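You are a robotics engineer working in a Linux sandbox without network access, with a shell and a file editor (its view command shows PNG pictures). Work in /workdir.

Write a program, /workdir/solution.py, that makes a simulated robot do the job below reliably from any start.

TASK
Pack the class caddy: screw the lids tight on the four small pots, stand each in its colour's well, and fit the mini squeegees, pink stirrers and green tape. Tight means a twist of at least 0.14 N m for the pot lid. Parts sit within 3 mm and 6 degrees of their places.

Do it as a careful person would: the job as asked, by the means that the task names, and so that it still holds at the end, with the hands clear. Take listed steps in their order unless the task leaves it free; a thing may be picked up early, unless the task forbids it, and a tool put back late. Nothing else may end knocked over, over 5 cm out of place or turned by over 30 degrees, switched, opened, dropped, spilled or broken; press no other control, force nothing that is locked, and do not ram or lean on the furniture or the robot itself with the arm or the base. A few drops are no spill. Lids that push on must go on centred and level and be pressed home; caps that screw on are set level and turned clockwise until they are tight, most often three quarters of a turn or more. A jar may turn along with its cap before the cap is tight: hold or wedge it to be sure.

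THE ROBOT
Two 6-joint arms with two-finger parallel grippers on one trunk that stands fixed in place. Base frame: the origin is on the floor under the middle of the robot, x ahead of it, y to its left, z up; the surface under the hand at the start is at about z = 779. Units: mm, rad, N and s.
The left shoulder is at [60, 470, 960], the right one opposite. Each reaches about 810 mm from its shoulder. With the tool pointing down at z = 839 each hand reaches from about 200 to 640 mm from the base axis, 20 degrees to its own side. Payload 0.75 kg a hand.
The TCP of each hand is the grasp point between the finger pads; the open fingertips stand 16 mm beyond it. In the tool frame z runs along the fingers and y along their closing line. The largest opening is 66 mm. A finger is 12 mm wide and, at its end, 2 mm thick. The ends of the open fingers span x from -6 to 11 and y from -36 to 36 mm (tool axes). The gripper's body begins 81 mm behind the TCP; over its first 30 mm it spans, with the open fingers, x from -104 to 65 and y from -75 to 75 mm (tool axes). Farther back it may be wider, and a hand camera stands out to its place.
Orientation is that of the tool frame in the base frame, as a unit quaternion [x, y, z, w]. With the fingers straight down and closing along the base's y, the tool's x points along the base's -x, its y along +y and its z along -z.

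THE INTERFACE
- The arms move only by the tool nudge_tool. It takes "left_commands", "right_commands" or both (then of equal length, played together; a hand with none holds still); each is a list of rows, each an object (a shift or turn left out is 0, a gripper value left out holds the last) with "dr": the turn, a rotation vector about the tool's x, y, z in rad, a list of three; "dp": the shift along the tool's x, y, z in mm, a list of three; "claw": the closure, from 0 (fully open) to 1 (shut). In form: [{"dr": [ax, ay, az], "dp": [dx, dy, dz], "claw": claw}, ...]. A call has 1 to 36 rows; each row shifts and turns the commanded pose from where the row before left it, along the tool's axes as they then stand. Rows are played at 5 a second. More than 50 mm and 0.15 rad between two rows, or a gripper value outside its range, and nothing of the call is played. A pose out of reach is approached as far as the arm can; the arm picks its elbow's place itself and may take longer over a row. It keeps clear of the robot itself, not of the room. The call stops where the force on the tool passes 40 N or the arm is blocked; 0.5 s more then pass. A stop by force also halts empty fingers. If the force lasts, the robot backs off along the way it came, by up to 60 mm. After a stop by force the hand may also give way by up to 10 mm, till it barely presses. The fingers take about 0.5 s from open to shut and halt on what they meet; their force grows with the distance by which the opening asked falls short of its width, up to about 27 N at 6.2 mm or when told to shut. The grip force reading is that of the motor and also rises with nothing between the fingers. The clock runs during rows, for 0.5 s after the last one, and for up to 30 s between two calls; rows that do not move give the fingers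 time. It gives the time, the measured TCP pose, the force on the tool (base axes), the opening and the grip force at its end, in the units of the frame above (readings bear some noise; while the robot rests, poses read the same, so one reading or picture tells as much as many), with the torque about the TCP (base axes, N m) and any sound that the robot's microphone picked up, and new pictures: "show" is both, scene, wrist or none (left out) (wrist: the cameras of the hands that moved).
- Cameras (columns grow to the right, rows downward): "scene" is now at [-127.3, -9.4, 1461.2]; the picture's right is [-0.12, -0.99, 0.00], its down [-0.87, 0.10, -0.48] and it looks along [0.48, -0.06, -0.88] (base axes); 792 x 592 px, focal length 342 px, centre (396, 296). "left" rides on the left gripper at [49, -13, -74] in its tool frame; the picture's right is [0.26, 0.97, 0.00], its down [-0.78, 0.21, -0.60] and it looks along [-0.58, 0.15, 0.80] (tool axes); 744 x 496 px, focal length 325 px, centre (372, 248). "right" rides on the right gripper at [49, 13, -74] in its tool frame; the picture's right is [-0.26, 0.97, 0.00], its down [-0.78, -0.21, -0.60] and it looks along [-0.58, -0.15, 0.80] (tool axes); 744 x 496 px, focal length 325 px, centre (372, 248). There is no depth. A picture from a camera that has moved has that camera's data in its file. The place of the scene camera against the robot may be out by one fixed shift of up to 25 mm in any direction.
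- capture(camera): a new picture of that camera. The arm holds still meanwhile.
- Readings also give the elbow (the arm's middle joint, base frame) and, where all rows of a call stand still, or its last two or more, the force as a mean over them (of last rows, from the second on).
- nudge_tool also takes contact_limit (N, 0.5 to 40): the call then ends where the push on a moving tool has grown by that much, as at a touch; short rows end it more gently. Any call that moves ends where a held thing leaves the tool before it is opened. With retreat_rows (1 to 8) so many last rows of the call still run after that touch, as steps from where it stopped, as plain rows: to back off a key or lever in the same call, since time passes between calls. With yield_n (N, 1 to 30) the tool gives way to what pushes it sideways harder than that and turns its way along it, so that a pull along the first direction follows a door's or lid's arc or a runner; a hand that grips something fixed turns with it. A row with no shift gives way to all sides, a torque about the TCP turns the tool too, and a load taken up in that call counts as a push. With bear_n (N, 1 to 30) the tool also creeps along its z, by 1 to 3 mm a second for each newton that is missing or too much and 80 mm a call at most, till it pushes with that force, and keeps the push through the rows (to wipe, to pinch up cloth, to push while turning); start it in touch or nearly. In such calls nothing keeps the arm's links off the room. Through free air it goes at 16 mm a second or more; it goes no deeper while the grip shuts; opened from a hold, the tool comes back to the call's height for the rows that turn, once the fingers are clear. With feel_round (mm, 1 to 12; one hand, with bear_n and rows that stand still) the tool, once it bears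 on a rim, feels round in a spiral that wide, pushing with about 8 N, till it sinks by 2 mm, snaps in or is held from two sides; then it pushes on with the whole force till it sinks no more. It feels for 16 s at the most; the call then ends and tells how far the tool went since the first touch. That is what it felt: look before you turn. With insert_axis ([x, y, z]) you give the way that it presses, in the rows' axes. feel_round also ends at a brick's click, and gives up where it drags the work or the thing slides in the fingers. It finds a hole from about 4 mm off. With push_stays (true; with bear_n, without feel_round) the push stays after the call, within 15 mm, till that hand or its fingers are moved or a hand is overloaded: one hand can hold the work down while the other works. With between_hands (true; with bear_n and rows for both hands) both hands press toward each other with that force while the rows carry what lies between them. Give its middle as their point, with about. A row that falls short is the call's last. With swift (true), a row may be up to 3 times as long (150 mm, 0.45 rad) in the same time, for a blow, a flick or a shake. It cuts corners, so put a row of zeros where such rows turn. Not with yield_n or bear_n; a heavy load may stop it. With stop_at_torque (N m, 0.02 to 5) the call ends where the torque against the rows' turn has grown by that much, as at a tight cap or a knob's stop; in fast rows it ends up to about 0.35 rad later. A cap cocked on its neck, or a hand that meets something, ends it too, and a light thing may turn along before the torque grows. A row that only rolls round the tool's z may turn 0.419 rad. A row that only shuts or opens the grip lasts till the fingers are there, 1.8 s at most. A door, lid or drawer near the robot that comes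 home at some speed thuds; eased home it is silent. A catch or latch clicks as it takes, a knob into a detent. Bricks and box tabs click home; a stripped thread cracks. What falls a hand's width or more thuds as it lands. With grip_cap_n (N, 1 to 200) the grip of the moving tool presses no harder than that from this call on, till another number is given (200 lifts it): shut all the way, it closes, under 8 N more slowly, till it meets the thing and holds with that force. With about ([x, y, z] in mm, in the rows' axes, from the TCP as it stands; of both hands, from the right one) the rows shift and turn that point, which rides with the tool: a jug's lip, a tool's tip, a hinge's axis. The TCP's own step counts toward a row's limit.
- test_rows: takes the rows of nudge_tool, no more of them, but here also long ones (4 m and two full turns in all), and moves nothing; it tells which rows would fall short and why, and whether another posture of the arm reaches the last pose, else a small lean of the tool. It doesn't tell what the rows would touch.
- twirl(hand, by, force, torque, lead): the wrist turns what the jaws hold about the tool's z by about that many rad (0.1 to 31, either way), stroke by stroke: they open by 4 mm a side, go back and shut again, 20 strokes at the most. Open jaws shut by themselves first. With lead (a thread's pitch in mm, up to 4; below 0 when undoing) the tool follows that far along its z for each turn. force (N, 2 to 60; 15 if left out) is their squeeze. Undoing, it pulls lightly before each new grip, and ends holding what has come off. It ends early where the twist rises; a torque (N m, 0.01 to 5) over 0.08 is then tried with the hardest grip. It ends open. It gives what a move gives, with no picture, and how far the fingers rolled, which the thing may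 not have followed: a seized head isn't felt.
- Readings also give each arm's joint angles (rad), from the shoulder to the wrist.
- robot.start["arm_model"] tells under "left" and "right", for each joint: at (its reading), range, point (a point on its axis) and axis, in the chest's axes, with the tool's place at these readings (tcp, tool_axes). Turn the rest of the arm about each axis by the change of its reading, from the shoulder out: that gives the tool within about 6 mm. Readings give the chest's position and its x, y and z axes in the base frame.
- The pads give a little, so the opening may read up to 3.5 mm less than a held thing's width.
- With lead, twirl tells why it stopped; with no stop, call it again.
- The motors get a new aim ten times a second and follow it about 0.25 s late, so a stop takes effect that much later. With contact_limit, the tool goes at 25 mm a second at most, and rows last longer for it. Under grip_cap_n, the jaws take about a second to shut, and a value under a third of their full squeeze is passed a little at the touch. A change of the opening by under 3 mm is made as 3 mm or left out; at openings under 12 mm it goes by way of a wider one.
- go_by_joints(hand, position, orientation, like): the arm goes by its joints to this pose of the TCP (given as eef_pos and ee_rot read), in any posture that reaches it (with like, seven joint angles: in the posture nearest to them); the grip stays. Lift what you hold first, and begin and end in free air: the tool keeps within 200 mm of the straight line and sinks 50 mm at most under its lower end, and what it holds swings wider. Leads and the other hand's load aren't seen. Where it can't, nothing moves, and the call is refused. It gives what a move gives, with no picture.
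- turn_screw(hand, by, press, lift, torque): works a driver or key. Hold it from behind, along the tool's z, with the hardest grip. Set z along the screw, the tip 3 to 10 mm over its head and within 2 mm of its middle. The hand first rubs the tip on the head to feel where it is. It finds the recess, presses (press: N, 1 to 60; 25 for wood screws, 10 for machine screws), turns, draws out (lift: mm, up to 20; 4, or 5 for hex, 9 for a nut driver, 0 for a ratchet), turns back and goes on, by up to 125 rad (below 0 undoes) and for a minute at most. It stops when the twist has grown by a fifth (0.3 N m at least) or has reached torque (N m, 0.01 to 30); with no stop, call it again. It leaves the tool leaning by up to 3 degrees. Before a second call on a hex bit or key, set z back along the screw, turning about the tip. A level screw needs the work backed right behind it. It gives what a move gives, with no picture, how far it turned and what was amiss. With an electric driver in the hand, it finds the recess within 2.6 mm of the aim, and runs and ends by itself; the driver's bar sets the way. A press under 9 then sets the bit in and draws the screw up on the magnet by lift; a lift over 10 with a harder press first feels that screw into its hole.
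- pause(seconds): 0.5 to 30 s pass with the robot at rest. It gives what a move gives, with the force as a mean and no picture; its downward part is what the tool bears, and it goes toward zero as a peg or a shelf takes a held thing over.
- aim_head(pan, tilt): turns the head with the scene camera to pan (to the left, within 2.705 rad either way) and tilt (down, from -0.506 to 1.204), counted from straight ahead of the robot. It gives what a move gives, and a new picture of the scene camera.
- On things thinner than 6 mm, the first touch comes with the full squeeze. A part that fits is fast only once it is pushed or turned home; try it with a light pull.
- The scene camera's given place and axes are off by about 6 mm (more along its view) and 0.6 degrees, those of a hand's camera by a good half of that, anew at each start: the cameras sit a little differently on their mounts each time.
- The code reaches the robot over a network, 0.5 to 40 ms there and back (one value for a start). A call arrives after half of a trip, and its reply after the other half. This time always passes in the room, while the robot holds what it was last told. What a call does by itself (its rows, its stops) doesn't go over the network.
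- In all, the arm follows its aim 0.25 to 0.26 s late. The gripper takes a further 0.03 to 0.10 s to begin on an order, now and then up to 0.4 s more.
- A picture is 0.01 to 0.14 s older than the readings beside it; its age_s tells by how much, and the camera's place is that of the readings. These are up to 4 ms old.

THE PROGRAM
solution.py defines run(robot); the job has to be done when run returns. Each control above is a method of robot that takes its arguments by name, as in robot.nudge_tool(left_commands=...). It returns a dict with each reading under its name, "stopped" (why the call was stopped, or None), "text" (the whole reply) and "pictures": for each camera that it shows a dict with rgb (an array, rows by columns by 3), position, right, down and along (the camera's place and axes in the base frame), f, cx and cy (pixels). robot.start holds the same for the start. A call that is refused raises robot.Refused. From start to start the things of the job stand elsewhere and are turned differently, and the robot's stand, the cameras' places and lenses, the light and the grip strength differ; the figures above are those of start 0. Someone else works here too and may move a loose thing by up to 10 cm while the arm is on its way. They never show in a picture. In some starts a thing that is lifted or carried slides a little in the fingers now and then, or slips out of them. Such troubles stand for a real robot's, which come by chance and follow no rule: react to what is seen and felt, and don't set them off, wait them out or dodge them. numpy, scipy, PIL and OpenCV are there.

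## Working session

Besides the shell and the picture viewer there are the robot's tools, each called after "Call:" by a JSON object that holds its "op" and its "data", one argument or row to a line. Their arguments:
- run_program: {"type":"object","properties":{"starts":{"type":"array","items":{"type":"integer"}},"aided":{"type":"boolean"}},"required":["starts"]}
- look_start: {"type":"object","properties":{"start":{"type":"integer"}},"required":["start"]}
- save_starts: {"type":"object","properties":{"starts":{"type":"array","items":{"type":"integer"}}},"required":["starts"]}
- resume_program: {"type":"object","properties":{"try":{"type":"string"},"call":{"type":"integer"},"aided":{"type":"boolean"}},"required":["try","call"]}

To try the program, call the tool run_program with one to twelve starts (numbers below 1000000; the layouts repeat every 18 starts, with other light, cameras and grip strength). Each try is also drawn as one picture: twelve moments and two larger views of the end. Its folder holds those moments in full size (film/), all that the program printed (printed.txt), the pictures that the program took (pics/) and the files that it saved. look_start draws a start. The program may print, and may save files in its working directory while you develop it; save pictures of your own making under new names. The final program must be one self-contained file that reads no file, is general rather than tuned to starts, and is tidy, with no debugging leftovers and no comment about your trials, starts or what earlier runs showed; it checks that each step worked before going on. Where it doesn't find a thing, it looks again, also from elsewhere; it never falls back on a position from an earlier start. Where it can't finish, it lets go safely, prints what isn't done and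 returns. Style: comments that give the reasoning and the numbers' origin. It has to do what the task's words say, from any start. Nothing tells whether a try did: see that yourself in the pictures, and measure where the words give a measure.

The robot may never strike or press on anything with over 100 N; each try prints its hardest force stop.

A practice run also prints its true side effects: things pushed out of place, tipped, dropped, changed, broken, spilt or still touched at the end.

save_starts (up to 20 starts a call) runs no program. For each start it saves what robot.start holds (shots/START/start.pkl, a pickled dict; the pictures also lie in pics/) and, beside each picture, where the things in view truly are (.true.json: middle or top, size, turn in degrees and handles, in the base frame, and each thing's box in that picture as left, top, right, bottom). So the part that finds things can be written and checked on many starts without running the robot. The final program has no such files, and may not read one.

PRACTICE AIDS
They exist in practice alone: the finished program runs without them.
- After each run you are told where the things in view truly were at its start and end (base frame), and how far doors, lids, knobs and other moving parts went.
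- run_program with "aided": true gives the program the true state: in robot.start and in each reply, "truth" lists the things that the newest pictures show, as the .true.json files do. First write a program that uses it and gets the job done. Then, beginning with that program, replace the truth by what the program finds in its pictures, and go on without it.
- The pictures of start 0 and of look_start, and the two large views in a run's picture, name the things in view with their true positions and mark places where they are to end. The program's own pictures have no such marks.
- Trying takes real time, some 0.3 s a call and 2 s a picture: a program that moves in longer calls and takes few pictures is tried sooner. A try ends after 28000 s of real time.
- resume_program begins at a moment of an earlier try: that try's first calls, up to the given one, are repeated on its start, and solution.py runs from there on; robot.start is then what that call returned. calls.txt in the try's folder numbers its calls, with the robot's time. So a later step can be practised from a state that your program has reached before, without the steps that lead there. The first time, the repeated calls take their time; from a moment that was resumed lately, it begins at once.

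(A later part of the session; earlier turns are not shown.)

```bash
cd /workdir; wc -l dev/src/*.py; cat dev/final.sh; cat /tmp/ed.py
```

```text
   110 dev/src/a_head.py
   102 dev/src/b_kin.py
   114 dev/src/c_arm.py
   105 dev/src/d_shapes.py
   193 dev/src/e_view.py
    82 dev/src/f_sight.py
   295 dev/src/g_world.py
    84 dev/src/h_calib.py
   108 dev/src/i_close.py
   174 dev/src/i_survey.py
   165 dev/src/j_plan.py
   164 dev/src/k_hands.py
   224 dev/src/l_pack.py
   246 dev/src/m_lids.py
    90 dev/src/n_job.py
  2256 total
cd /workdir
cat dev/src/*.py | grep -vE '^\s*(if [a-z_.]+: )?say\(|^\s*self\.t(=|\+=|\.append)' > solution.py
python3 -c "import solution"
grep -nE 'say\(|self\.t\b|traceback' solution.py
wc -l solution.py
awk 'length>130{print FILENAME": "FNR": "length}' solution.py

def sub(f,a,b,n=1):
    p='/workdir/dev/src/'+f.replace('.py','')+'.py';s=open(p).read();assert a in s,(f,a);s=s.replace(a,b) if n==0 else s.replace(a,b,n);open(p,'w').write(s)
def between(f,a,b,new):
    p='/workdir/dev/src/'+f.replace('.py','')+'.py';s=open(p).read();i=s.index(a);j=s.index(b,i) if b else len(s);open(p,'w').write(s[:i]+new+s[j:])
```

```bash
cd /workdir; cat dev/src/l_pack.py
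```

```text
# ---------------------------------------------------------------------------------------------
# Fitting things into the caddy
# ---------------------------------------------------------------------------------------------

def lean_cost(shape, arm, grasp):
    """A round thing is so low that a hand which leans far brushes the table as it takes it. A thin part
    whose foot leans away from the camera is hidden by its own head, and one that leans too far the
    other way points out of the picture."""
    lean = lean_of(grasp)
    if shape.is_round:
        return 15.0 * (np.abs(lean) > 0.8)
    hidden, beyond = (-0.8 < lean) & (lean < -0.2), (shape.grip_height + 8) * np.sin(lean) > 43
    return 25.0 * hidden + 14.0 * (beyond | (lean <= -0.8))


def grips_at(pose, turns):
    return clear_of((pose @ turns)[:, None] @ inverse(GRASPS), CADDY_TOP)


class Puller:
    """The back row of a caddy that stands far off is hard or impossible to reach over the pots.
    It is then first drawn nearer, by the wall between its middle wells."""

    PULL = 36.0  # leaves a margin to the 5 cm by which a thing may end out of place
    WALL = shift(*np.mean(list(WELLS.values()), 0))

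    def __init__(self, world):
        self.world, self.done = world, False

    def with_caddy(self, pose):
        world = copy.copy(self.world)
        world.caddy = pose
        return world

    def back_row_cost(self, caddy):
        """The cost of filling the back row, were the caddy to stand there."""
        world, costs = self.world, []
        caddy = caddy @ shift(y=5)  # it may yet be nudged away by this much
        boxes = FURNITURE + self.with_caddy(caddy).holders()
        boxes += [box for pot in world.pots for box in SHUT_POT.boxes(caddy @ pot.seats[0])]
        for thing in world.squeegees[0], world.stirrers[0], world.tape:
            shape = thing.shape
            for seat in thing.seats:
                costs.append(best_grip(world, grips_at(caddy @ seat, shape.alike), shape.width + RELEASE, boxes,
                                       partial(lean_cost, shape, grasp=GRASPS))[0])
                boxes += shape.boxes(caddy @ seat)
        say('  seats',np.array(costs))
        return sum(costs)

    def run(self):
        world = self.world
        pulls = shift(y=-np.arange(0, self.PULL + 1, 4))
        room = self.with_caddy(None).room(Thing("caddy", CADDY), world.caddy @ pulls)
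        pull = pulls[np.flatnonzero(room > min(room[0] - 1, 8))[-1]]
        self.done = self.back_row_cost(world.caddy) < self.back_row_cost(world.caddy @ pull) + RELAY_COST
        if self.done:
            return
        cost, arm, tool = best_grip(world, grips_at(world.caddy @ self.WALL, spins(2)), 30, world.obstacles())
        if cost == np.inf:
            raise Setback("no grip gets at the caddy")
        tool = inverse(world.caddy) @ shift(z=-TIP_GAP - 10) @ tool  # the tips go 10 mm into the wells
        arm.grip(30)
        world.travel(arm, arm.solve(shift(z=LIFT) @ world.caddy @ tool @ shift(z=-LOOK_BACK / 2)))
        if not sight_caddy(hand_view(arm), world, self.WALL):
            raise Setback("the caddy is not where it was seen")
        arm.slide(shift(z=20) @ world.caddy @ tool)
        arm.settle(world.caddy @ tool, 2.5)
        arm.grip(0)
        if 9 < arm.width < 26:  # the wall is 13 mm thick at its thinnest
            self.done = True  # whatever comes of it, a second pull could take it too far
            hold = inverse(world.caddy) @ arm.pose
            arm.settle(world.caddy @ pull @ hold, 3)
            arm.relax()
            world.set_caddy(arm.pose @ inverse(hold))
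        arm.grip(30)
        arm.slide(shift(z=LIFT) @ arm.pose)
        if not self.done:
            raise Setback("the fingers missed the caddy")


def check_seat(world, view, thing, from_above=False):
    """The slots let a thin part lean by up to 8 degrees, more than the task's 6. A stirrer can
    also turn by as much, which shows only from above."""
    thing.packed, seat = False, world.caddy @ thing.seat
    turned = yaw_of(inverse(seat) @ sight(world, view, thing))
    miss = step_between(seat, thing.pose)
    if thing.shape.is_round:
        thing.packed = length(miss[:3]) < 3
    else:
        angle = max(length(miss[3:]), abs(turned) if from_above and thing.shape is STIRRER else 0)
        thing.packed = abs(miss[Z]) < 3 and angle < 0.08  # this leaves room for the reading's error
    say('  seat',thing.name,np.r_[miss[:5],turned],thing.packed)


class Fitting:
    """Takes a thing to its seat: by eye as far as that goes, and then by feel.
    Heights are those of the thing's foot over the mouth of its hole, or the top of its peg."""

    # A hole has about 0.75 mm of play, and the arm lands as far astray by chance, so it may take a
    # few pecks. They spread along y, the camera's line of sight, where the picture tells least.
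    PECKS = (0, 0, -1.2, 1.2, 0, -2.2, 2.2, -1.2, 1.2, 0)

    def __init__(self, hands, things, seat):
        self.hands, self.world, self.seat = hands, hands.world, seat
        self.thing = next((thing for thing in things if thing.seat is seat), None)
        self.inside = self.thing is not None
        pose = self.take_in_place() if self.inside else self.fetch([thing for thing in things if thing.seat is None])
        self.depth = PEG_HEIGHT if self.thing is self.world.tape else HOLE_DEPTH
        self.foot = shift(z=-self.thing.shape.grip_height)
        self.mouth = inverse(self.world.caddy) @ pose @ self.foot @ shift(z=self.depth)
        # The hand looks from a height at which the hole shows: a thing that hangs straight hides it from low down.
        self.vantage = [0.0, 0.0, np.interp(abs(lean_of(self.thing.grasp)), (0.1, 0.4), (26, 14))]

    def fetch(self, things):
        """Take hold of one of these. Gives its pose in the seat, turned as the arm likes it."""
        # The tape slides down its peg by itself, so the fingers need no room right at the bottom.
        rise = shift(z=PEG_HEIGHT / 3 * (self.world.tape in things))
        goal = self.world.caddy @ self.seat @ rise, CADDY_TOP, partial(lean_cost, things[0].shape)
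        self.thing = self.hands.easiest(things, *goal)
        leg = self.hands.bring(self.thing, *goal)
        self.arm = leg.arm
        return leg.pose @ inverse(rise)

    def take_in_place(self):
        """What is in its seat but askew is set right there. Pulled out, it could jam and lift the caddy."""
        world, thing = self.world, self.thing

        def cost_askew(arm):  # the grip has to suit the thing upright; as it stands, bare reach will do
            reaches = reached(arm.solve(comings_and_goings(askew @ tools))).all(0)
            return np.where(reaches, np.minimum(awkwardness(arm, askew @ tools), 20), np.inf)

        self.hands.hold_nothing_but(None)
        for _ in range(3):
            seat = world.caddy @ self.seat
            tools, askew = grips_at(seat, thing.shape.alike), thing.pose @ inverse(seat)
            cost, self.arm, tool = best_grip(world, tools, opening_for(thing), world.obstacles(but=[thing]), cost_askew)
            if cost < np.inf and self.hands.seize(self.arm, thing, askew @ tool):
                poses = world.caddy @ self.seat @ thing.shape.alike
                return poses[np.argmin(np.abs(yaw_of(inverse(poses) @ self.arm.pose @ thing.grasp)))]
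        raise Setback(f"no grip gets at the {thing.name}")

    def tool_at(self, x, y, height):
        return self.world.caddy @ self.mouth @ shift(x, y, height) @ inverse(self.thing.grasp @ self.foot)

    def foot_place(self):
        return origin(inverse(self.world.caddy @ self.mouth) @ self.arm.pose @ self.thing.grasp @ self.foot)

    def best_vantage(self, view):
        """Where the hand has to stand for its camera to get the seat into the picture."""
        world, arm = self.world, self.arm
        places = np.array(list(itertools.product((0, -18, 18), range(-45, 46, 15), (14, 26, 40))))
        tools, halfway = self.tool_at(*places.T), self.tool_at(*(places + [0, 0, 5]).T / 2)
        free = gaps(np.stack([tools, halfway]), world.balls(arm), world.obstacles()).min((0, -1)) > 3
        shows = view.shows(view.project(MARKS, arm.pose @ inverse(tools) @ world.caddy))
        scores = np.minimum(shows @ nearness(self.seat), 30) - length(places) / 10  # 30: two slots' worth
        return places[np.argmax(np.where(free & reached(arm.solve(tools)), scores, -np.inf))]

    def aim(self):
        for _ in range(2):
            self.world.travel(self.arm, self.arm.solve(self.tool_at(*self.vantage)))
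            view = hand_view(self.arm)
            self.hands.sight_load(view, self.arm)
            if sight_caddy(view, self.world, self.seat):
                return
            self.vantage = self.best_vantage(view)
            say('  vantage',self.vantage)
        raise Setback("the caddy is not where it was seen")

    def goes_in(self, y):
        """One peck. On the rim, the 5 mm that the arm lacks make a push of some 8 N, which may swing
        the thing round in the fingers; hence each peck has a look of its own."""
        if self.inside:  # it only has to come off the bottom, so that its foot can get to the middle
            self.inside = False
            self.arm.slide(self.tool_at(0, y, 4 - self.depth))
            self.t+=['inside',self.foot_place()]
            return True
        self.aim()
        self.arm.slide(self.tool_at(0, y, 5))
        self.arm.slide(self.tool_at(0, y, -5.5))
        self.t.append(self.foot_place())
        return self.foot_place()[Z] < -3

    def goes_home(self, y):
        """The thing may give way in the fingers rather than go into the hole, so the picture decides."""
        grasp = self.thing.grasp
        # A finger may come to rest on a lid first. From half way in, a round thing slides home by itself.
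        enough = -self.depth / 2 if self.thing.shape.is_round else -self.depth + 2.5
        for _ in range(2):
            self.arm.slide(self.tool_at(0, y, -self.depth - 2))
            self.hands.sight_load(hand_view(self.arm), self.arm, CADDY_TOP + 1.5)
            self.t+=['home', self.foot_place()]
            if self.foot_place()[Z] < enough:
                # With its foot hidden, only how far it has slid is seen better than before.
                self.thing.grasp = grasp @ shift(z=step_between(grasp, self.thing.grasp)[Z])
                return True
            if self.foot_place()[Z] > -3 or length(self.foot_place()[:2]) > 4:
                break
        return False

    def run(self):
        arm, thing = self.arm, self.thing
        self.t=[]
        for y in self.PECKS:
            if self.goes_in(y) and self.goes_home(y / 2):
                break
            arm.slide(shift(z=8 - self.foot_place()[Z]) @ arm.pose)
        else:
            say(' ',*self.t,'lean %.2f'%lean_of(thing.grasp))
            self.hands.set_aside(arm)  # for a fresh grip
            raise Setback(f"the {thing.name} would not go into its place")
        say(' ',*self.t,'lean %.2f'%lean_of(thing.grasp))
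        if not thing.shape.is_round:  # it stays as upright as it is let go
            arm.settle(self.tool_at(0, y / 2, -self.depth - 0.5), (1.2, 1, 4))
        say('  release',self.foot_place())
        thing.seat = self.seat
        self.hands.let_go(arm)
        thing.pose = self.world.caddy @ self.seat
        view = hand_view(arm)
        sight_caddy(view, self.world, self.seat)  # it may have been nudged
        check_seat(self.world, view, thing)
        if not thing.packed:
            raise Setback(f"the {thing.name} does not sit right")
```

```bash
cd /workdir; cat dev/src/i_close.py dev/src/k_hands.py
```

```text
# ---------------------------------------------------------------------------------------------
# Close looks
# ---------------------------------------------------------------------------------------------

# How far a thing may be from where it is expected, as a step in its own axes.
SPREAD_UPRIGHT = [10, 10, 0.7, 0.005, 0.005, 0.01]
SPREAD_IN_HOLDER = [10, 10, 0.7, 0.06, 0.02, 0.06]
SPREAD_LYING = [10, 0.7, 10, 0.01, 0.3, 0.01]
SPREAD_PROPPED = [10, 10, 10, 0.3, 0.3, 0.3]
GOOD_FIT = 0.4  # the share of an outline that must lie on edges; labels and glare take the rest


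def best_fit(view, thing, tries, spread, floor=0.0):
    """Fit a thing, beginning at the three best of many poses that lie apart, since a shadow of
    about its colour may mislead one of them. None if it is not there."""
    tries, fits = tries[worth_matching(view, thing, tries)] if len(tries) > 1000 else tries, []
    tries = tries[np.argsort(-match(view, thing, tries, floor))]
    while len(tries) and len(fits) < 3:
        fits.append(fit_thing(view, thing, tries[0], spread, floor=floor))
        tries = tries[apart(tries, tries[0]) > 4]
    good = [fit for fit in fits if fit.support > GOOD_FIT and match(view, thing, fit.pose[None], floor)[0] > TRACE]
    return max(good, key=lambda fit: fit.support, default=None)


def propped_poses(view, thing):
    """Poses for a thing that may be propped up anyhow, on the table or on up to a pot's height of
    other things: rounds of random tries, each finer than the last and spread about its best."""
    random, shape = np.random.default_rng(0), thing.shape

    def steps(count, size, angle):
        poses = shift(*random.normal(0, size, (3, count)))
        poses[:, :3, :3] = Rotation.from_rotvec(random.normal(0, angle, (count, 3))).as_matrix()
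        return poses

    poses = thing.pose @ shape.middle @ steps(40000, 15, 2) @ inverse(shape.middle)
    # A round thing's outline is the same upside down.
    poses = poses[worth_matching(view, thing, poses) & (tilt_of(poses) < (1.7 if shape.is_round else 2.3))]
    for size in 5, 3, 1.5:
        poses = poses[np.abs(shape.foot(poses) - TABLE - 22) < 26]
        poses = combine(poses[np.argsort(-match(view, thing, poses))[:30]], steps(60, size, size / 25))
    return poses


def sight(world, view, thing):
    """Find a standing thing in a close view, to a part of a mm, and tell how it stands."""
    shape, pose, eye = thing.shape, thing.pose, origin(view.camera)
    view = view.without(other for other in world.standing(but=[thing])
                        if length(origin(other.pose) - eye) < length(origin(pose) - eye))
    nearby, fits = grid((-24, 24), (-24, 24), 3), []

    def consider(tries, spread, floor=0.0, doubt=0.0):
        if fit := best_fit(view, thing.clearest(), tries, spread, floor):
            fits.append((fit.support - doubt, fit.pose))

    if thing.slot is not None or thing.seat is not None:
        consider(combine(nearby, pose @ turn(Z, np.array([-0.15, 0, 0.15]))), SPREAD_IN_HOLDER, thing.floor())
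    else:
        there = nearby @ flat(pose @ shape.middle, 0)
        there = world.on_top(there) if thing.tumbled else there
        if shape.is_round:
            # Seen from nearly above, a pot's glossy side mirrors the table, and its foot is lost.
            for floor in [0.0] + [TABLE + 5] * (thing.kind == "pot"):
                consider(there @ shape.upright, SPREAD_UPRIGHT, floor)
        # Partly hidden, a lying part looks the same end for end, so the way it was thought to point is favoured.
        headings = turn(Z, np.arctan2(pose[Y, Z], pose[X, Z])) @ spins(24)
        for reverse, half in enumerate(np.split(headings, 2)):
            consider(combine(there, half @ shape.lying), SPREAD_LYING, doubt=0.1 * (reverse or shape.is_round))
        # A fit that is free in all six ways finds more edges, right or wrong, so it has to do well.
        if thing.tumbled and not any(support > 0.7 for support, _ in fits):
            consider(propped_poses(view, thing), SPREAD_PROPPED, doubt=0.15)
    if thing.tumbled: say('  tumbled',thing.name,[(round(s,2),origin(p).round(),round(tilt_of(p),2)) for s,p in fits])
    support, found = max(fits, key=lambda fit: fit[0], default=(0, None))
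    if support < GOOD_FIT:
        thing.false_leads.append(pose)
        thing.lose(pose)
        raise Setback(f"the {thing.name} is not where it was seen")
    if thing.slot is not None:  # the block and the other parts in it go along
        world.set_block(shift(*origin(found - world.block @ thing.slot)[:2]) @ world.block)
    thing.pose = found
    if thing.seat is not None and not shape.is_round:
        # Its lean shows poorly, but the shift of its head well, and it pivots 5 mm down in its slot.
        seat, lever = world.caddy @ thing.seat, thing.seat[Z, 3] + 5
        x, y, z = origin(inverse(seat) @ found)
        thing.pose = seat @ step_pose([x, y, z, -y / lever, x / lever, 0])
    return found


def nearness(seat):
    """Weights for the caddy's marks. Those near a seat count most, so that what is wrong with the
    arm's calibration is the same for the seat and for the thing above it."""
    return PAINTED * (0.2 + 1 / (1 + np.square(length(MARKS[:, :2] - origin(seat)[:2]) / 25)))


def sight_caddy(view, world, seat):
    """Place the caddy as this view has it; False if it is not there."""
    view = view.without(world.standing())
    starts, showing = [world.caddy], PAINTED & view.shows(view.project(MARKS, world.caddy))
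    if showing.any():
        starts.append(best_caddy_pose(view, world.caddy @ grid((-8, 8), (-8, 8), 1), showing))
    fit = max((fit_caddy(view, world.caddy, [4, 4, 0.8, 0.004, 0.004, 0.02], start, (5, 4, 3, 2, 2), nearness(seat))
               for start in starts), key=lambda each: each.count)
    if fit.support < GOOD_FIT or fit.count < 10:
        say('  caddy fit',fit.support,fit.count)
        return False
    world.set_caddy(fit.pose)
    return True


# ---------------------------------------------------------------------------------------------
# Handling things
# ---------------------------------------------------------------------------------------------

SPREAD_HELD = [0.4, 0.7, 2.5, 0.1, 0.012, 0.012]  # the pads leave a thing three ways to slide


class Hands:
    def __init__(self, world):
        self.world = world

    def check_hold(self, arm):
        if not arm.holds(arm.load.shape):
            raise Setback(f"the {arm.load.name} is not in the {arm.side} hand")

    def sight_load(self, view, arm, floor=0.0):
        """Measure how the thing sits in the fingers, since it may have slid."""
        thing, seen = arm.load, arm.load.clearest()
        self.check_hold(arm)
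        guess = arm.pose @ thing.grasp
        # A long thing's sides fit at any lean, and only its foot tells, so several leans are tried.
        fit = max((fit_thing(view, seen, guess, SPREAD_HELD, guess @ turn(X, lean), floor)
                   for lean in (0, -0.08, 0.08, -0.16, 0.16)), key=lambda each: each.count)
        if fit.support < 0.75:
            slides = turn(Y, np.pi / 2) @ grid((-12, 12), (-12, 12), 2) @ turn(Y, -np.pi / 2)
            tries = guess @ combine(slides, turn(X, np.linspace(-0.6, 0.6, 25)))
            slid = best_fit(view, seen, tries, SPREAD_HELD, floor)
            fit = slid if slid and slid.support > (0.75 if fit.support > GOOD_FIT else GOOD_FIT) else fit
        if fit.support > GOOD_FIT:
            if seen is not thing:  # the rest of it is now known well enough to find its edges
                fit = fit_thing(view, thing, fit.pose, SPREAD_HELD, floor=floor, spans=(3, 2, 2))
            thing.grasp = inverse(arm.pose) @ fit.pose
        view.hide(thing.shape.points, arm.pose @ thing.grasp)

    def seize(self, arm, thing, tool):
        """Grip a thing. False if it stands otherwise than the plan has it."""
        world, planned = self.world, thing.pose
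        world.park(world.other(arm))
        arm.grip(opening_for(thing))
        world.travel(arm, arm.solve(tool @ shift(z=-LOOK_BACK)))
        view = hand_view(arm)
        if thing.seat is not None:
            sight_caddy(view, world, thing.seat)
        sight(world, view, thing)
        change = step_between(planned, thing.pose)
        if length(change[:3]) > 8 or length(change[3:]) > 0.15:
            return False
        tool = thing.pose @ inverse(planned) @ tool
        tool = clear_of(tool, max(TABLE, thing.shape.foot(thing.pose)) - 0.01)
        if np.ptp(carry(thing.pose, thing.shape.points)[:, Z]) < 5:  # so flat that the tips must touch down
            tool = shift(z=-TIP_GAP - 1) @ tool
        if not reached(arm.solve(comings_and_goings(tool))).all():
            return False
        arm.slide(tool @ shift(z=-18))
        arm.settle(tool, 1.5)
        if step_between(arm.pose, tool)[Z] > 3.5:
            raise Setback(f"the fingers met something on their way to the {thing.name}")
        arm.grip(thing.shape.width - 5 if thing is world.tape else 0)  # the tape's card core may give
        if not arm.holds(thing.shape):
            raise Setback(f"the {arm.side} hand missed the {thing.name}")
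        grasp = inverse(arm.pose) @ thing.pose  # which the pads have then squared up
        thing.grasp = shift(grasp[X, 3], 0, grasp[Z, 3]) @ turn(Y, lean_of(grasp)) @ UPRIGHT
        arm.load, thing.slot, thing.seat = thing, None, None
        thing.false_leads, thing.tumbled = [], False
        return True

    def pick(self, arm, thing, tool):
        if self.seize(arm, thing, tool):
            arm.slide(shift(z=LIFT if self.world.in_holder(thing, thing.pose) else 15) @ arm.pose)
            self.check_hold(arm)

    def let_go(self, arm):
        thing = arm.load
        arm.relax()
        thing.pose = arm.pose @ thing.grasp
        arm.grip(thing.shape.width + RELEASE)
        arm.load = thing.grasp = None
        arm.slide(arm.pose @ shift(z=-LOOK_BACK))

    def put_down(self, arm, pose, slant=0.0):
        thing, world = arm.load, self.world
        held = thing.shape.slanted(pose, slant)
        above = shift(z=20) @ held @ inverse(thing.grasp)
        world.travel(arm, arm.solve(above))
        if (arm.pose - above)[Z, 3] > 10:
            raise Setback(f"something is in the way of the {thing.name}")
        self.sight_load(hand_view(arm), arm)
        tool = clear_of(held @ inverse(thing.grasp), TABLE)
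        arm.slide(shift(z=5) @ tool)
        arm.settle(shift(z=-1) @ tool, (4, 4, 2))
        self.let_go(arm)
        thing.pose = shift(*(origin(thing.pose) - origin(pose))[:2]) @ pose

    def set_aside(self, arm):
        """Put what a hand holds down at a free place near the table's middle. Where the hand
        would touch down first, the thing is let go at a slant, from which it tips flat."""
        world, thing = self.world, arm.load
        places, tolls = free_places(world, thing)
        places = places[:, None] @ thing.shape.alike
        tolls = tolls[:, None] + apart(places, shift(*WORK_AREA[:3])) / 30
        slants = np.array([0, 0.3, -0.3, 0.6, -0.6])
        costs = np.array([grip_costs(arm, clear_of(thing.shape.slanted(places, slant) @ inverse(thing.grasp), TABLE),
                                     opening_for(thing), world.obstacles(), TABLE, tolls + 60 * abs(slant)) for slant in slants])
        if costs.min() == np.inf:
            raise Setback(f"there is no room to put the {thing.name} down")
        slant, *place = np.unravel_index(costs.argmin(), costs.shape)
        self.put_down(arm, places[tuple(place)], slants[slant])

    def hold_nothing_but(self, thing):
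        for arm in self.world.arms:
            if arm.load not in (None, thing):
                self.set_aside(arm)

    def back_off(self, arm):
        """After a setback, get a hand clear of what it was working on."""
        arm.play([{}])  # for a fresh reading of the fingers
        thing = arm.load
        if thing is not None and arm.holds(thing.shape):
            with suppress(Setback):  # a hand that is far out in free air has no room to, and no need
                arm.slide(shift(z=LIFT) @ arm.pose)
        # What is still in a slot would jam there and drag the holder along, so it is let go.
        if thing is not None and (not arm.holds(thing.shape) or self.world.in_holder(thing, arm.pose @ thing.grasp)):
            thing.lose(arm.pose)
            arm.load = None
        if arm.load is None and not is_parked(arm):
            arm.relax()
            arm.grip(arm.width + RELEASE)
            with suppress(Setback):
                arm.slide(arm.pose @ shift(z=-LOOK_BACK))
        arm.agree_on_aim()

    def easiest(self, things, goal, level, preference):
        """Of things that are alike, the one that is easiest to take to the goal."""
        costs, trouble = {}, Setback(f"no {things[0].name} is in sight")
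        for thing in things:
            if thing.grasp is not None:
                return thing
            if thing.pose is not None:
                try:
                    costs[thing] = Leg(self.world, thing, goal, level, preference).cost
                except Setback as setback:  # hemmed in for now
                    trouble = setback
        if not costs:
            raise trouble
        return min(costs, key=costs.get)

    def bring(self, thing, goal, level, preference):
        """Get a thing into a hand that can take it to the goal. Gives the last leg of its way."""
        self.hold_nothing_but(thing)
        for _ in range(12):
            try:
                leg = Leg(self.world, thing, goal, level, preference)
            except Setback:  # it may have swung too far in the fingers
                self.hold_nothing_but(None)
                raise
            if thing.grasp is None:
                self.pick(leg.arm, thing, leg.pick)
            elif leg.is_last:
                return leg
            else:
                self.put_down(leg.arm, leg.pose)
        raise Setback(f"the {thing.name} would not sit right in a hand")
```

```bash
cd /workdir; ls runs | tail -12; for r in $(ls runs | grep '^048'); do echo == $r; grep -nE "lean|seat|Setback|!!" runs/$r/notes.txt | cut -c1-260 | grep -B1 -A1 -E "tape" | head -20; done
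```

```text
044_start52
045_start0
046_start0
047_start0
048_start38
048_start40
048_start43
048_start44
048_start45
048_start51
048_start52
048_start53
== 048_start38
62:[717 992]   [-0.7   2.48 -0.53] [ 0.15  0.56 -4.78] home [  0.13   1.33 -19.33] lean -0.64
64:[721 995]   seat tape [ 1.2  -0.04  0.64  0.   -0.   -0.14] True
66:[725 1004]   seat red pot [-0.26 -0.42  0.34  0.03  0.   -0.16] True
--
73:[728 1012]   seat stirrer [-0.18  5.77  0.24 -0.1  -0.   -0.07] False
74:[728 1012]   seat tape [ 1.26 -0.13 -0.01  0.01 -0.   -0.15] True
78:[747 1036]   inside [ -0.22  -0.28 -10.63] home [ -0.07   1.58 -13.99] lean -0.53
--
107:[822 1133]   seat stirrer [ 0.69 -1.06  0.11  0.02  0.01  0.  ] True
108:[822 1133]   seat tape [ 1.23 -0.22 -0.02  0.01 -0.   -0.15] True
== 048_start40
65:[676 954]   [ 0.46 -1.18 -4.99] home [  0.34  -0.28 -19.7 ] lean -0.39
67:[680 957]   seat tape [ 0.4   0.11  0.58 -0.01  0.   -0.15] True
69:[685 967]   seat red pot [ 0.64 -0.28  0.57  0.   -0.01  0.  ] True
--
76:[688 975]   seat stirrer [ 0.1  -0.63  0.09  0.01  0.    0.02] True
77:[688 975]   seat tape [ 0.34  0.33  0.26  0.03 -0.01 -0.15] True
== 048_start43
63:[675 977]   [ 0.47  1.5  -2.17] [-2.75  0.76 -0.2 ] [-2.47 -0.13  0.04] [ 0.16  1.35 -1.79] [ 1.06  0.67 -4.97] home [  0.77   2.21 -19.83] lean -0.82
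65:[679 980]   seat tape [ 1.14  0.47  0.09  0.   -0.    0.01] True
67:[684 992]   seat red pot [ 0.21  0.46  0.46 -0.04  0.   -0.15] True
--
74:[687 1000]   seat stirrer [-0.16 -0.44  0.13  0.01 -0.    0.04] True
75:[687 1000]   seat tape [ 0.93  0.25 -0.07  0.01  0.    0.  ] True
== 048_start44
72:[689 975]   [ 1.49  0.15 -6.01] home [  0.82   1.91 -19.23] lean -0.79
74:[693 979]   seat tape [ 1.19  0.45  0.4   0.01 -0.01 -0.01] True
76:[698 992]   seat red pot [ 0.16  0.77  0.76 -0.01 -0.01 -0.  ] True
--
82:[701 1000]   seat stirrer [ 0.22 -0.84  0.18  0.01  0.   -0.01] True
83:[701 1000]   seat tape [ 0.96  0.31  0.02  0.03 -0.   -0.15] True
85:[715 1020]   inside [ 0.67 -0.61 -9.89] home [ -0.49  -0.61 -14.61] lean -1.05
--
102:[752 1073]   seat stirrer [ 0.21 -0.89  0.18  0.02  0.   -0.02] True
103:[752 1073]   seat tape [ 1.01  0.3  -0.01  0.03  0.    0.15] True
== 048_start45
75:[742 1075]   [-1.32  2.23 -0.66] [-1.54  1.98 -1.12] [-0.47 -0.76 -3.17] home [  0.08   1.34 -17.5 ] lean -0.64
77:[746 1078]   seat tape [ 1.58 -0.13  0.29 -0.   -0.   -0.16] True
79:[750 1087]   seat red pot [ 0.12  0.38  0.92  0.03 -0.   -0.06] True
--
86:[753 1094]   seat stirrer [-0.25 -0.07 -0.12  0.   -0.   -0.03] True
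87:[753 1094]   seat tape [ 1.46 -0.19 -0.05 -0.    0.    0.15] True
91:[772 1116]   inside [ 0.53 -0.13 -9.58] home [ -0.82   1.22 -14.51] lean 0.79
--
103:[784 1136]   seat stirrer [-0.48 -0.32  0.01  0.01 -0.01  0.05] True
104:[784 1136]   seat tape [ 1.45 -0.11 -0.1   0.    0.    0.15] True
== 048_start51
64:[640 944]   [ 0.27 -0.08 -5.62] home [  0.06   0.27 -19.7 ] lean -0.78
66:[644 948]   seat tape [0.15 0.46 0.19 0.01 0.   0.14] True
68:[649 960]   seat red pot [ 0.76  0.5   0.41 -0.02  0.    0.15] True
--
75:[652 967]   seat stirrer [ 0.15 -0.78  0.18  0.01  0.   -0.04] True
76:[652 967]   seat tape [ 0.01  0.46 -0.03 -0.    0.    0.15] True
== 048_start52
75:[687 976]   [-0.56 -0.13 -2.92] [-0.06 -0.04 -3.98] home [ -0.3    0.24 -19.84] lean 0.13
77:[691 980]   seat tape [ 1.04 -0.27 -0.27  0.    0.    0.15] True
79:[695 988]   seat red pot [0.29 0.86 1.01 0.01 0.   0.12] True
--
86:[697 990]   seat stirrer [ 0.82 -0.56  0.13  0.01  0.01  0.01] True
87:[697 990]   seat tape [ 0.66 -0.3  -0.13  0.01  0.    0.  ] True
91:[715 1013]   inside [ -0.24  -0.69 -10.27] home [  0.76   1.16 -14.73] lean -0.00
--
108:[750 1053]   seat stirrer [ 0.85 -0.61  0.15  0.01  0.01  0.  ] True
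109:[750 1053]   seat tape [ 0.67 -0.27 -0.07  0.02  0.   -0.01] True
== 048_start53
65:[634 917]   [-0.11  0.85 -1.36] [ 0.73  0.13 -3.93] home [  0.55   0.44 -19.4 ] lean -0.79
67:[638 920]   seat tape [ 0.59  0.56  0.32  0.   -0.   -0.15] True
69:[643 932]   seat red pot [ 0.23  1.14  0.85  0.02 -0.01 -0.09] True
--
76:[646 940]   seat stirrer [ 0.51  0.12  0.05 -0.    0.01 -0.02] True
77:[646 940]   seat tape [ 0.53  0.48 -0.02  0.    0.    0.15] True
81:[664 960]   inside [ -0.05   0.07 -11.08] home [ -0.2   -0.79 -14.95] lean 0.13
--
102:[717 1027]   seat stirrer [ 0.6   0.3   0.01 -0.01  0.01 -0.08] True
103:[717 1027]   seat tape [ 0.67  0.57 -0.07  0.01  0.   -0.15] True
```

```bash
cd /workdir; cat dev/src/a_head.py dev/src/n_job.py dev/src/c_arm.py
```

```text
"""Pack the class caddy with two arms.

Lengths are in mm and angles in rad. A pose is a 4 x 4 matrix; arrays of poses broadcast.
"""
import copy
import itertools
from collections import Counter
from contextlib import suppress
from functools import partial

import cv2
import numpy as np
from scipy.optimize import least_squares
from scipy.spatial import Delaunay
from scipy.spatial.transform import Rotation


class Setback(Exception):
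    """A step did not work out; looking again and trying anew may help."""


# ---------------------------------------------------------------------------------------------
# Poses
# ---------------------------------------------------------------------------------------------

X, Y, Z = 0, 1, 2


def shift(x=0.0, y=0.0, z=0.0):
    xyz = np.stack(np.broadcast_arrays(x, y, z), -1)
    pose = np.tile(np.eye(4), xyz.shape[:-1] + (1, 1))
    pose[..., :3, 3] = xyz
    return pose


def turn(axis, angle):
    i, j = (axis + 1) % 3, (axis + 2) % 3
    pose = np.tile(np.eye(4), np.shape(angle) + (1, 1))
    pose[..., i, i] = pose[..., j, j] = np.cos(angle)
    pose[..., j, i], pose[..., i, j] = np.sin(angle), -np.sin(angle)
    return pose


def frame(position, axes):
    pose = np.eye(4)
    pose[:3, :3], pose[:3, 3] = axes, position
    return pose


def step_pose(step):
    """The pose for a step of six numbers: a shift and a rotation vector."""
    return frame(step[:3], cv2.Rodrigues(np.array(step[3:], float))[0])


def step_between(start, end):
    """The step, in the axes of start, that leads from one pose to the other."""
    pose = inverse(start) @ end
    return np.concatenate([pose[..., :3, 3], Rotation.from_matrix(pose[..., :3, :3]).as_rotvec()], -1)


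def inverse(pose):
    return np.linalg.inv(pose)


def origin(pose):
    return pose[..., :3, 3]


def carry(pose, points):
    """Points (n x 3) given in the frame of the pose(s), seen from the outer frame."""
    return points @ np.swapaxes(pose[..., :3, :3], -1, -2) + pose[..., None, :3, 3]


def yaw_of(pose):
    return np.arctan2(pose[..., Y, X], pose[..., X, X])


def tilt_of(pose):
    return np.arccos(np.clip(pose[..., Z, Z], -1, 1))


def length(vectors):
    return np.linalg.norm(vectors, axis=-1)


def unit(vectors):
    return vectors / np.maximum(length(vectors), 1e-9)[..., None]


def apart(a, b):
    """Distance between two poses along the table."""
    return length(origin(a)[..., :2] - origin(b)[..., :2])


def grid(xs, ys, pitch):
    """Shifts that cover a rectangle."""
    x, y = np.meshgrid(np.arange(xs[0], xs[1] + 0.01, pitch), np.arange(ys[0], ys[1] + 0.01, pitch))
    return shift(x.ravel(), y.ravel())


def combine(outer, inner):
    """Every pose of one array after every pose of another."""
    return (outer[:, None] @ inner).reshape(-1, 4, 4)


def spins(count):
    return turn(Z, np.arange(count) * 2 * np.pi / count)


DOWN = turn(Y, np.pi)  # the tool with its fingers straight down


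# ---------------------------------------------------------------------------------------------
# The job
# ---------------------------------------------------------------------------------------------

class Job:
    TRIES, ROUNDS = 5, 2

    def __init__(self, robot):
        self.world = World([Arm(robot, side) for side in ("left", "right")])
        self.survey = Survey(robot, self.world)
        self.hands = Hands(self.world)
        self.puller, self.lidder = Puller(self.world), Lidder(self.hands)
        self.setbacks = (Setback, robot.Refused)
        self.inspected = False

    def open_steps(self):
        """The steps that are not done, in the task's order: their names, and what to call."""
        world = self.world
        steps = [("bring the caddy within reach", self.puller.run)] * (not self.puller.done)
        steps += [(f"shut the {pot.name} for packing", partial(self.lidder.shut, pot)) for pot in world.pots if not pot.tight]
        for things in [[pot] for pot in world.pots if pot.tight] + [world.squeegees, world.stirrers, [world.tape]]:
            steps += [(f"fit a {things[0].name} at {origin(seat)[X]:+.0f} mm", partial(self.pack, things, seat))
                      for seat in things[0].seats if not any(thing.packed and thing.seat is seat for thing in things)]
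        return steps + [("inspect the caddy", self.inspect)] * (not self.inspected)

    def pack(self, things, seat):
        self.inspected = False
        Fitting(self.hands, things, seat).run()

    def inspect(self):
        """Look at each half of the caddy from above, as fitting one thing may have jogged another."""
        world = self.world
        self.hands.hold_nothing_but(None)
        packed = [thing for thing in world.things if thing.packed]
        for side in -1, 1:
            half = [thing for thing in packed if thing.seat is not None and side * origin(thing.seat)[X] > 0]
            middle = shift(side * CADDY_SIZE[X] / 4, 15)
            view = world.look_down_on([world.caddy @ middle] + [thing.pose for thing in half], world.arms, (200, 280))
            if not sight_caddy(view, world, middle):
                raise Setback("the caddy is not where it was seen")
            for thing in half:
                check_seat(world, view, thing, from_above=True)
        if not all(thing.packed for thing in packed):
            raise Setback("not everything sits right")
        self.inspected = True

    def attempt(self, name, *actions):
        """Do some actions. After a setback the hands back off, the empty one first, as it may
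        be holding what the other one carries."""
        try:
            for action in actions:
                action()
            return True
        except self.setbacks as setback:
            print(f"{name}: {setback}")
            say('SETBACK',[f.name for f in traceback.extract_tb(setback.__traceback__)][2:])
        for arm in sorted(self.world.arms, key=lambda arm: arm.load is not None):
            try:
                self.hands.back_off(arm)
            except self.setbacks as setback:
                print(f"backing off: {setback}")
        return False

    def work(self):
        failures = Counter()
        for allowed in self.TRIES * np.arange(1, self.ROUNDS + 1):
            while steps := [step for step in self.open_steps() if failures[step[0]] < allowed]:
                name, action = steps[0]
                say(name)
                failures[name] += not self.attempt(name, self.survey.update, action)

    def clear_hands(self):
        self.hands.hold_nothing_but(None)
        for arm in self.world.arms:
            self.world.park(arm)

    def run(self):
        for arm in self.world.arms:
            arm.agree_on_aim()
        if any(self.attempt("find the caddy", self.survey.begin) for _ in range(self.TRIES)):
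            self.work()
        any(self.attempt("clear the hands", self.clear_hands) for _ in range(self.TRIES))
        for name, _ in self.open_steps():
            print("Not done:", name)


def run(robot):
    Job(robot).run()


# ---------------------------------------------------------------------------------------------
# Driving an arm
# ---------------------------------------------------------------------------------------------

OPEN = 66.0
ROW_SHIFT, ROW_TURN, ROW_ROLL, CALL_ROWS = 45.0, 0.14, 0.4, 36  # just inside nudge_tool's limits
GENTLE = 0.35  # the share of these limits at which a hand moves close to things
# A joint sags under weight and stops short by friction, so its aim must lead it (rad). Both are
# measured in free air: upright (first row), and what is added for each rad of the shoulder's lean.
SAG = np.array([[0, -12.7, -7.5, 0, 0, 0], [0, -14.2, 0, 0, 0, 0]]) / 1000
FRICTION = np.array([[2.4, 10.7, 8.5, 3.2, 4, 2.4], [0, 7.5, 0, 0, 0, 0]]) / 1000
# The hand's own weight makes the swivel and the wrist sag too, by this much when it has its full lever.
HAND_SAG = np.array([0, 0, 0, 7, 4, 0]) / 1000
STIFFNESS = np.array([150, 230, 230, 60, 100, 10])  # N m per rad of lead, from the torque readings


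class Arm(Chain):
    """Moves in joint space, since that is where friction and the arm's errors are simple."""

    def __init__(self, robot, side):
        super().__init__(side, robot.start)
        self.robot = robot
        self.load = None  # the thing in the fingers
        self.take_in(robot.start)
        self.aim_from_here()

    def take_in(self, reply):
        self.reply = reply
        self.q = self.read(reply)
        self.width = reply[self.side + "_width"]

    @property
    def pose(self):
        return self.tool(self.q)

    def lead(self, q, way):
        """For joints that are falling (way -1), at rest (0) or rising (1)."""
        levers = self.believed(q)[Z, :3] @ self.jacobian(q)[:3] / HAND
        return np.dot([1, q[SHOULDER]], SAG + way * FRICTION) + HAND_SAG * levers

    def aim_from_here(self):
        self.aim, self.aim_q = tool_reading(self.reply, self.side), self.q.copy()

    def agree_on_aim(self):
        """Rows count from the robot's own aim, which it never tells. go_by_joints sets it outright."""
        aim_q = self.q + self.lead(self.q, 0)
        aim = self.believed(aim_q)
        self.take_in(self.robot.go_by_joints(hand=self.side, position=origin(aim).tolist(),
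                                             orientation=Rotation.from_matrix(aim[:3, :3]).as_quat().tolist(),
                                             like=self.reply[self.side + "_joint angles"]))
        self.aim, self.aim_q = aim, aim_q

    def play(self, rows):
        for first in range(0, len(rows), CALL_ROWS):
            self.take_in(self.robot.nudge_tool(**{self.side + "_commands": rows[first:first + CALL_ROWS]}))
            if self.reply["stopped"] or "out of reach" in self.reply["text"]:
                self.aim_from_here()  # near enough to back off by
                raise Setback(self.reply["stopped"] or f"the {self.side} hand fell short of its aim")

    def send(self, aims, pace=1.0):
        """Lead the motors' aim through these joint angles."""
        rows = []
        for aim_q in aims:
            only_roll = np.abs(aim_q - self.aim_q)[:ROLL].max() < 1e-9
            limits = pace * np.array([ROW_SHIFT, ROW_ROLL if only_roll else ROW_TURN])
            for count in itertools.count(1):
                poses = self.believed(np.linspace(self.aim_q, aim_q, count + 1))
                if np.all(length(step_between(poses[:-1], poses[1:]).reshape(-1, 2, 3)) <= limits):
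                    break
            for pose in poses[1:]:
                # The robot rounds each row; doing so here keeps both counts of the aim the same.
                step = step_between(self.aim, pose)
                rows.append({"dp": step[:3].round(1).tolist(), "dr": step[3:].round(4).tolist()})
                self.aim = self.aim @ step_pose(rows[-1]["dp"] + rows[-1]["dr"])
            self.aim_q = aim_q
        self.play(rows + [{}] * (len(rows) > 2))  # after a longer move the arm needs a row to come to rest

    def follow(self, path, pace=1.0):
        """Take the joints along a path, each aim leading its joint in the way that it is going."""
        at, lead, aims = self.q, self.aim_q - self.q, []
        for q in path:
            moves = np.abs(q - at) > 0.0007  # half a motor's count
            at, lead = np.where(moves, q, at), np.where(moves, self.lead(q, np.sign(q - at)), lead)
            aims.append(at + lead)
        self.send(aims, pace)

    def slide(self, pose):
        """Move the tool along a straight line. It ends about a mm astray, differently each time."""
        start = self.pose
        step = step_between(start, pose)
        count = int(max(length(step[:3]) / ROW_SHIFT, length(step[3:]) / ROW_TURN) / GENTLE) + 1
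        path = self.solve(np.array([start @ step_pose(step * (i + 1) / count) for i in range(count)]))
        if not reached(path).all():
            raise Setback(f"the {self.side} arm does not reach there")
        self.follow(path)

    def settle(self, pose, within, tries=4):
        """Slide to a pose, and again while the tool is farther from it than this (in x, y and z)."""
        for _ in range(tries):
            self.slide(pose)
            if length((origin(self.pose) - origin(pose)) / within) < 1:
                break

    def relax(self):
        """Stop pressing, so that the arm does not jump when it lets go of something."""
        self.send([self.q + self.lead(self.q, 0)])

    def holds(self, shape):
        return abs(self.width - shape.width + 1.2) < 3  # the pads give by about 1.2 mm

    def grip(self, width):
        self.play([{"claw": float(np.clip(1 - width / OPEN, 0, 1))}, {}])
```

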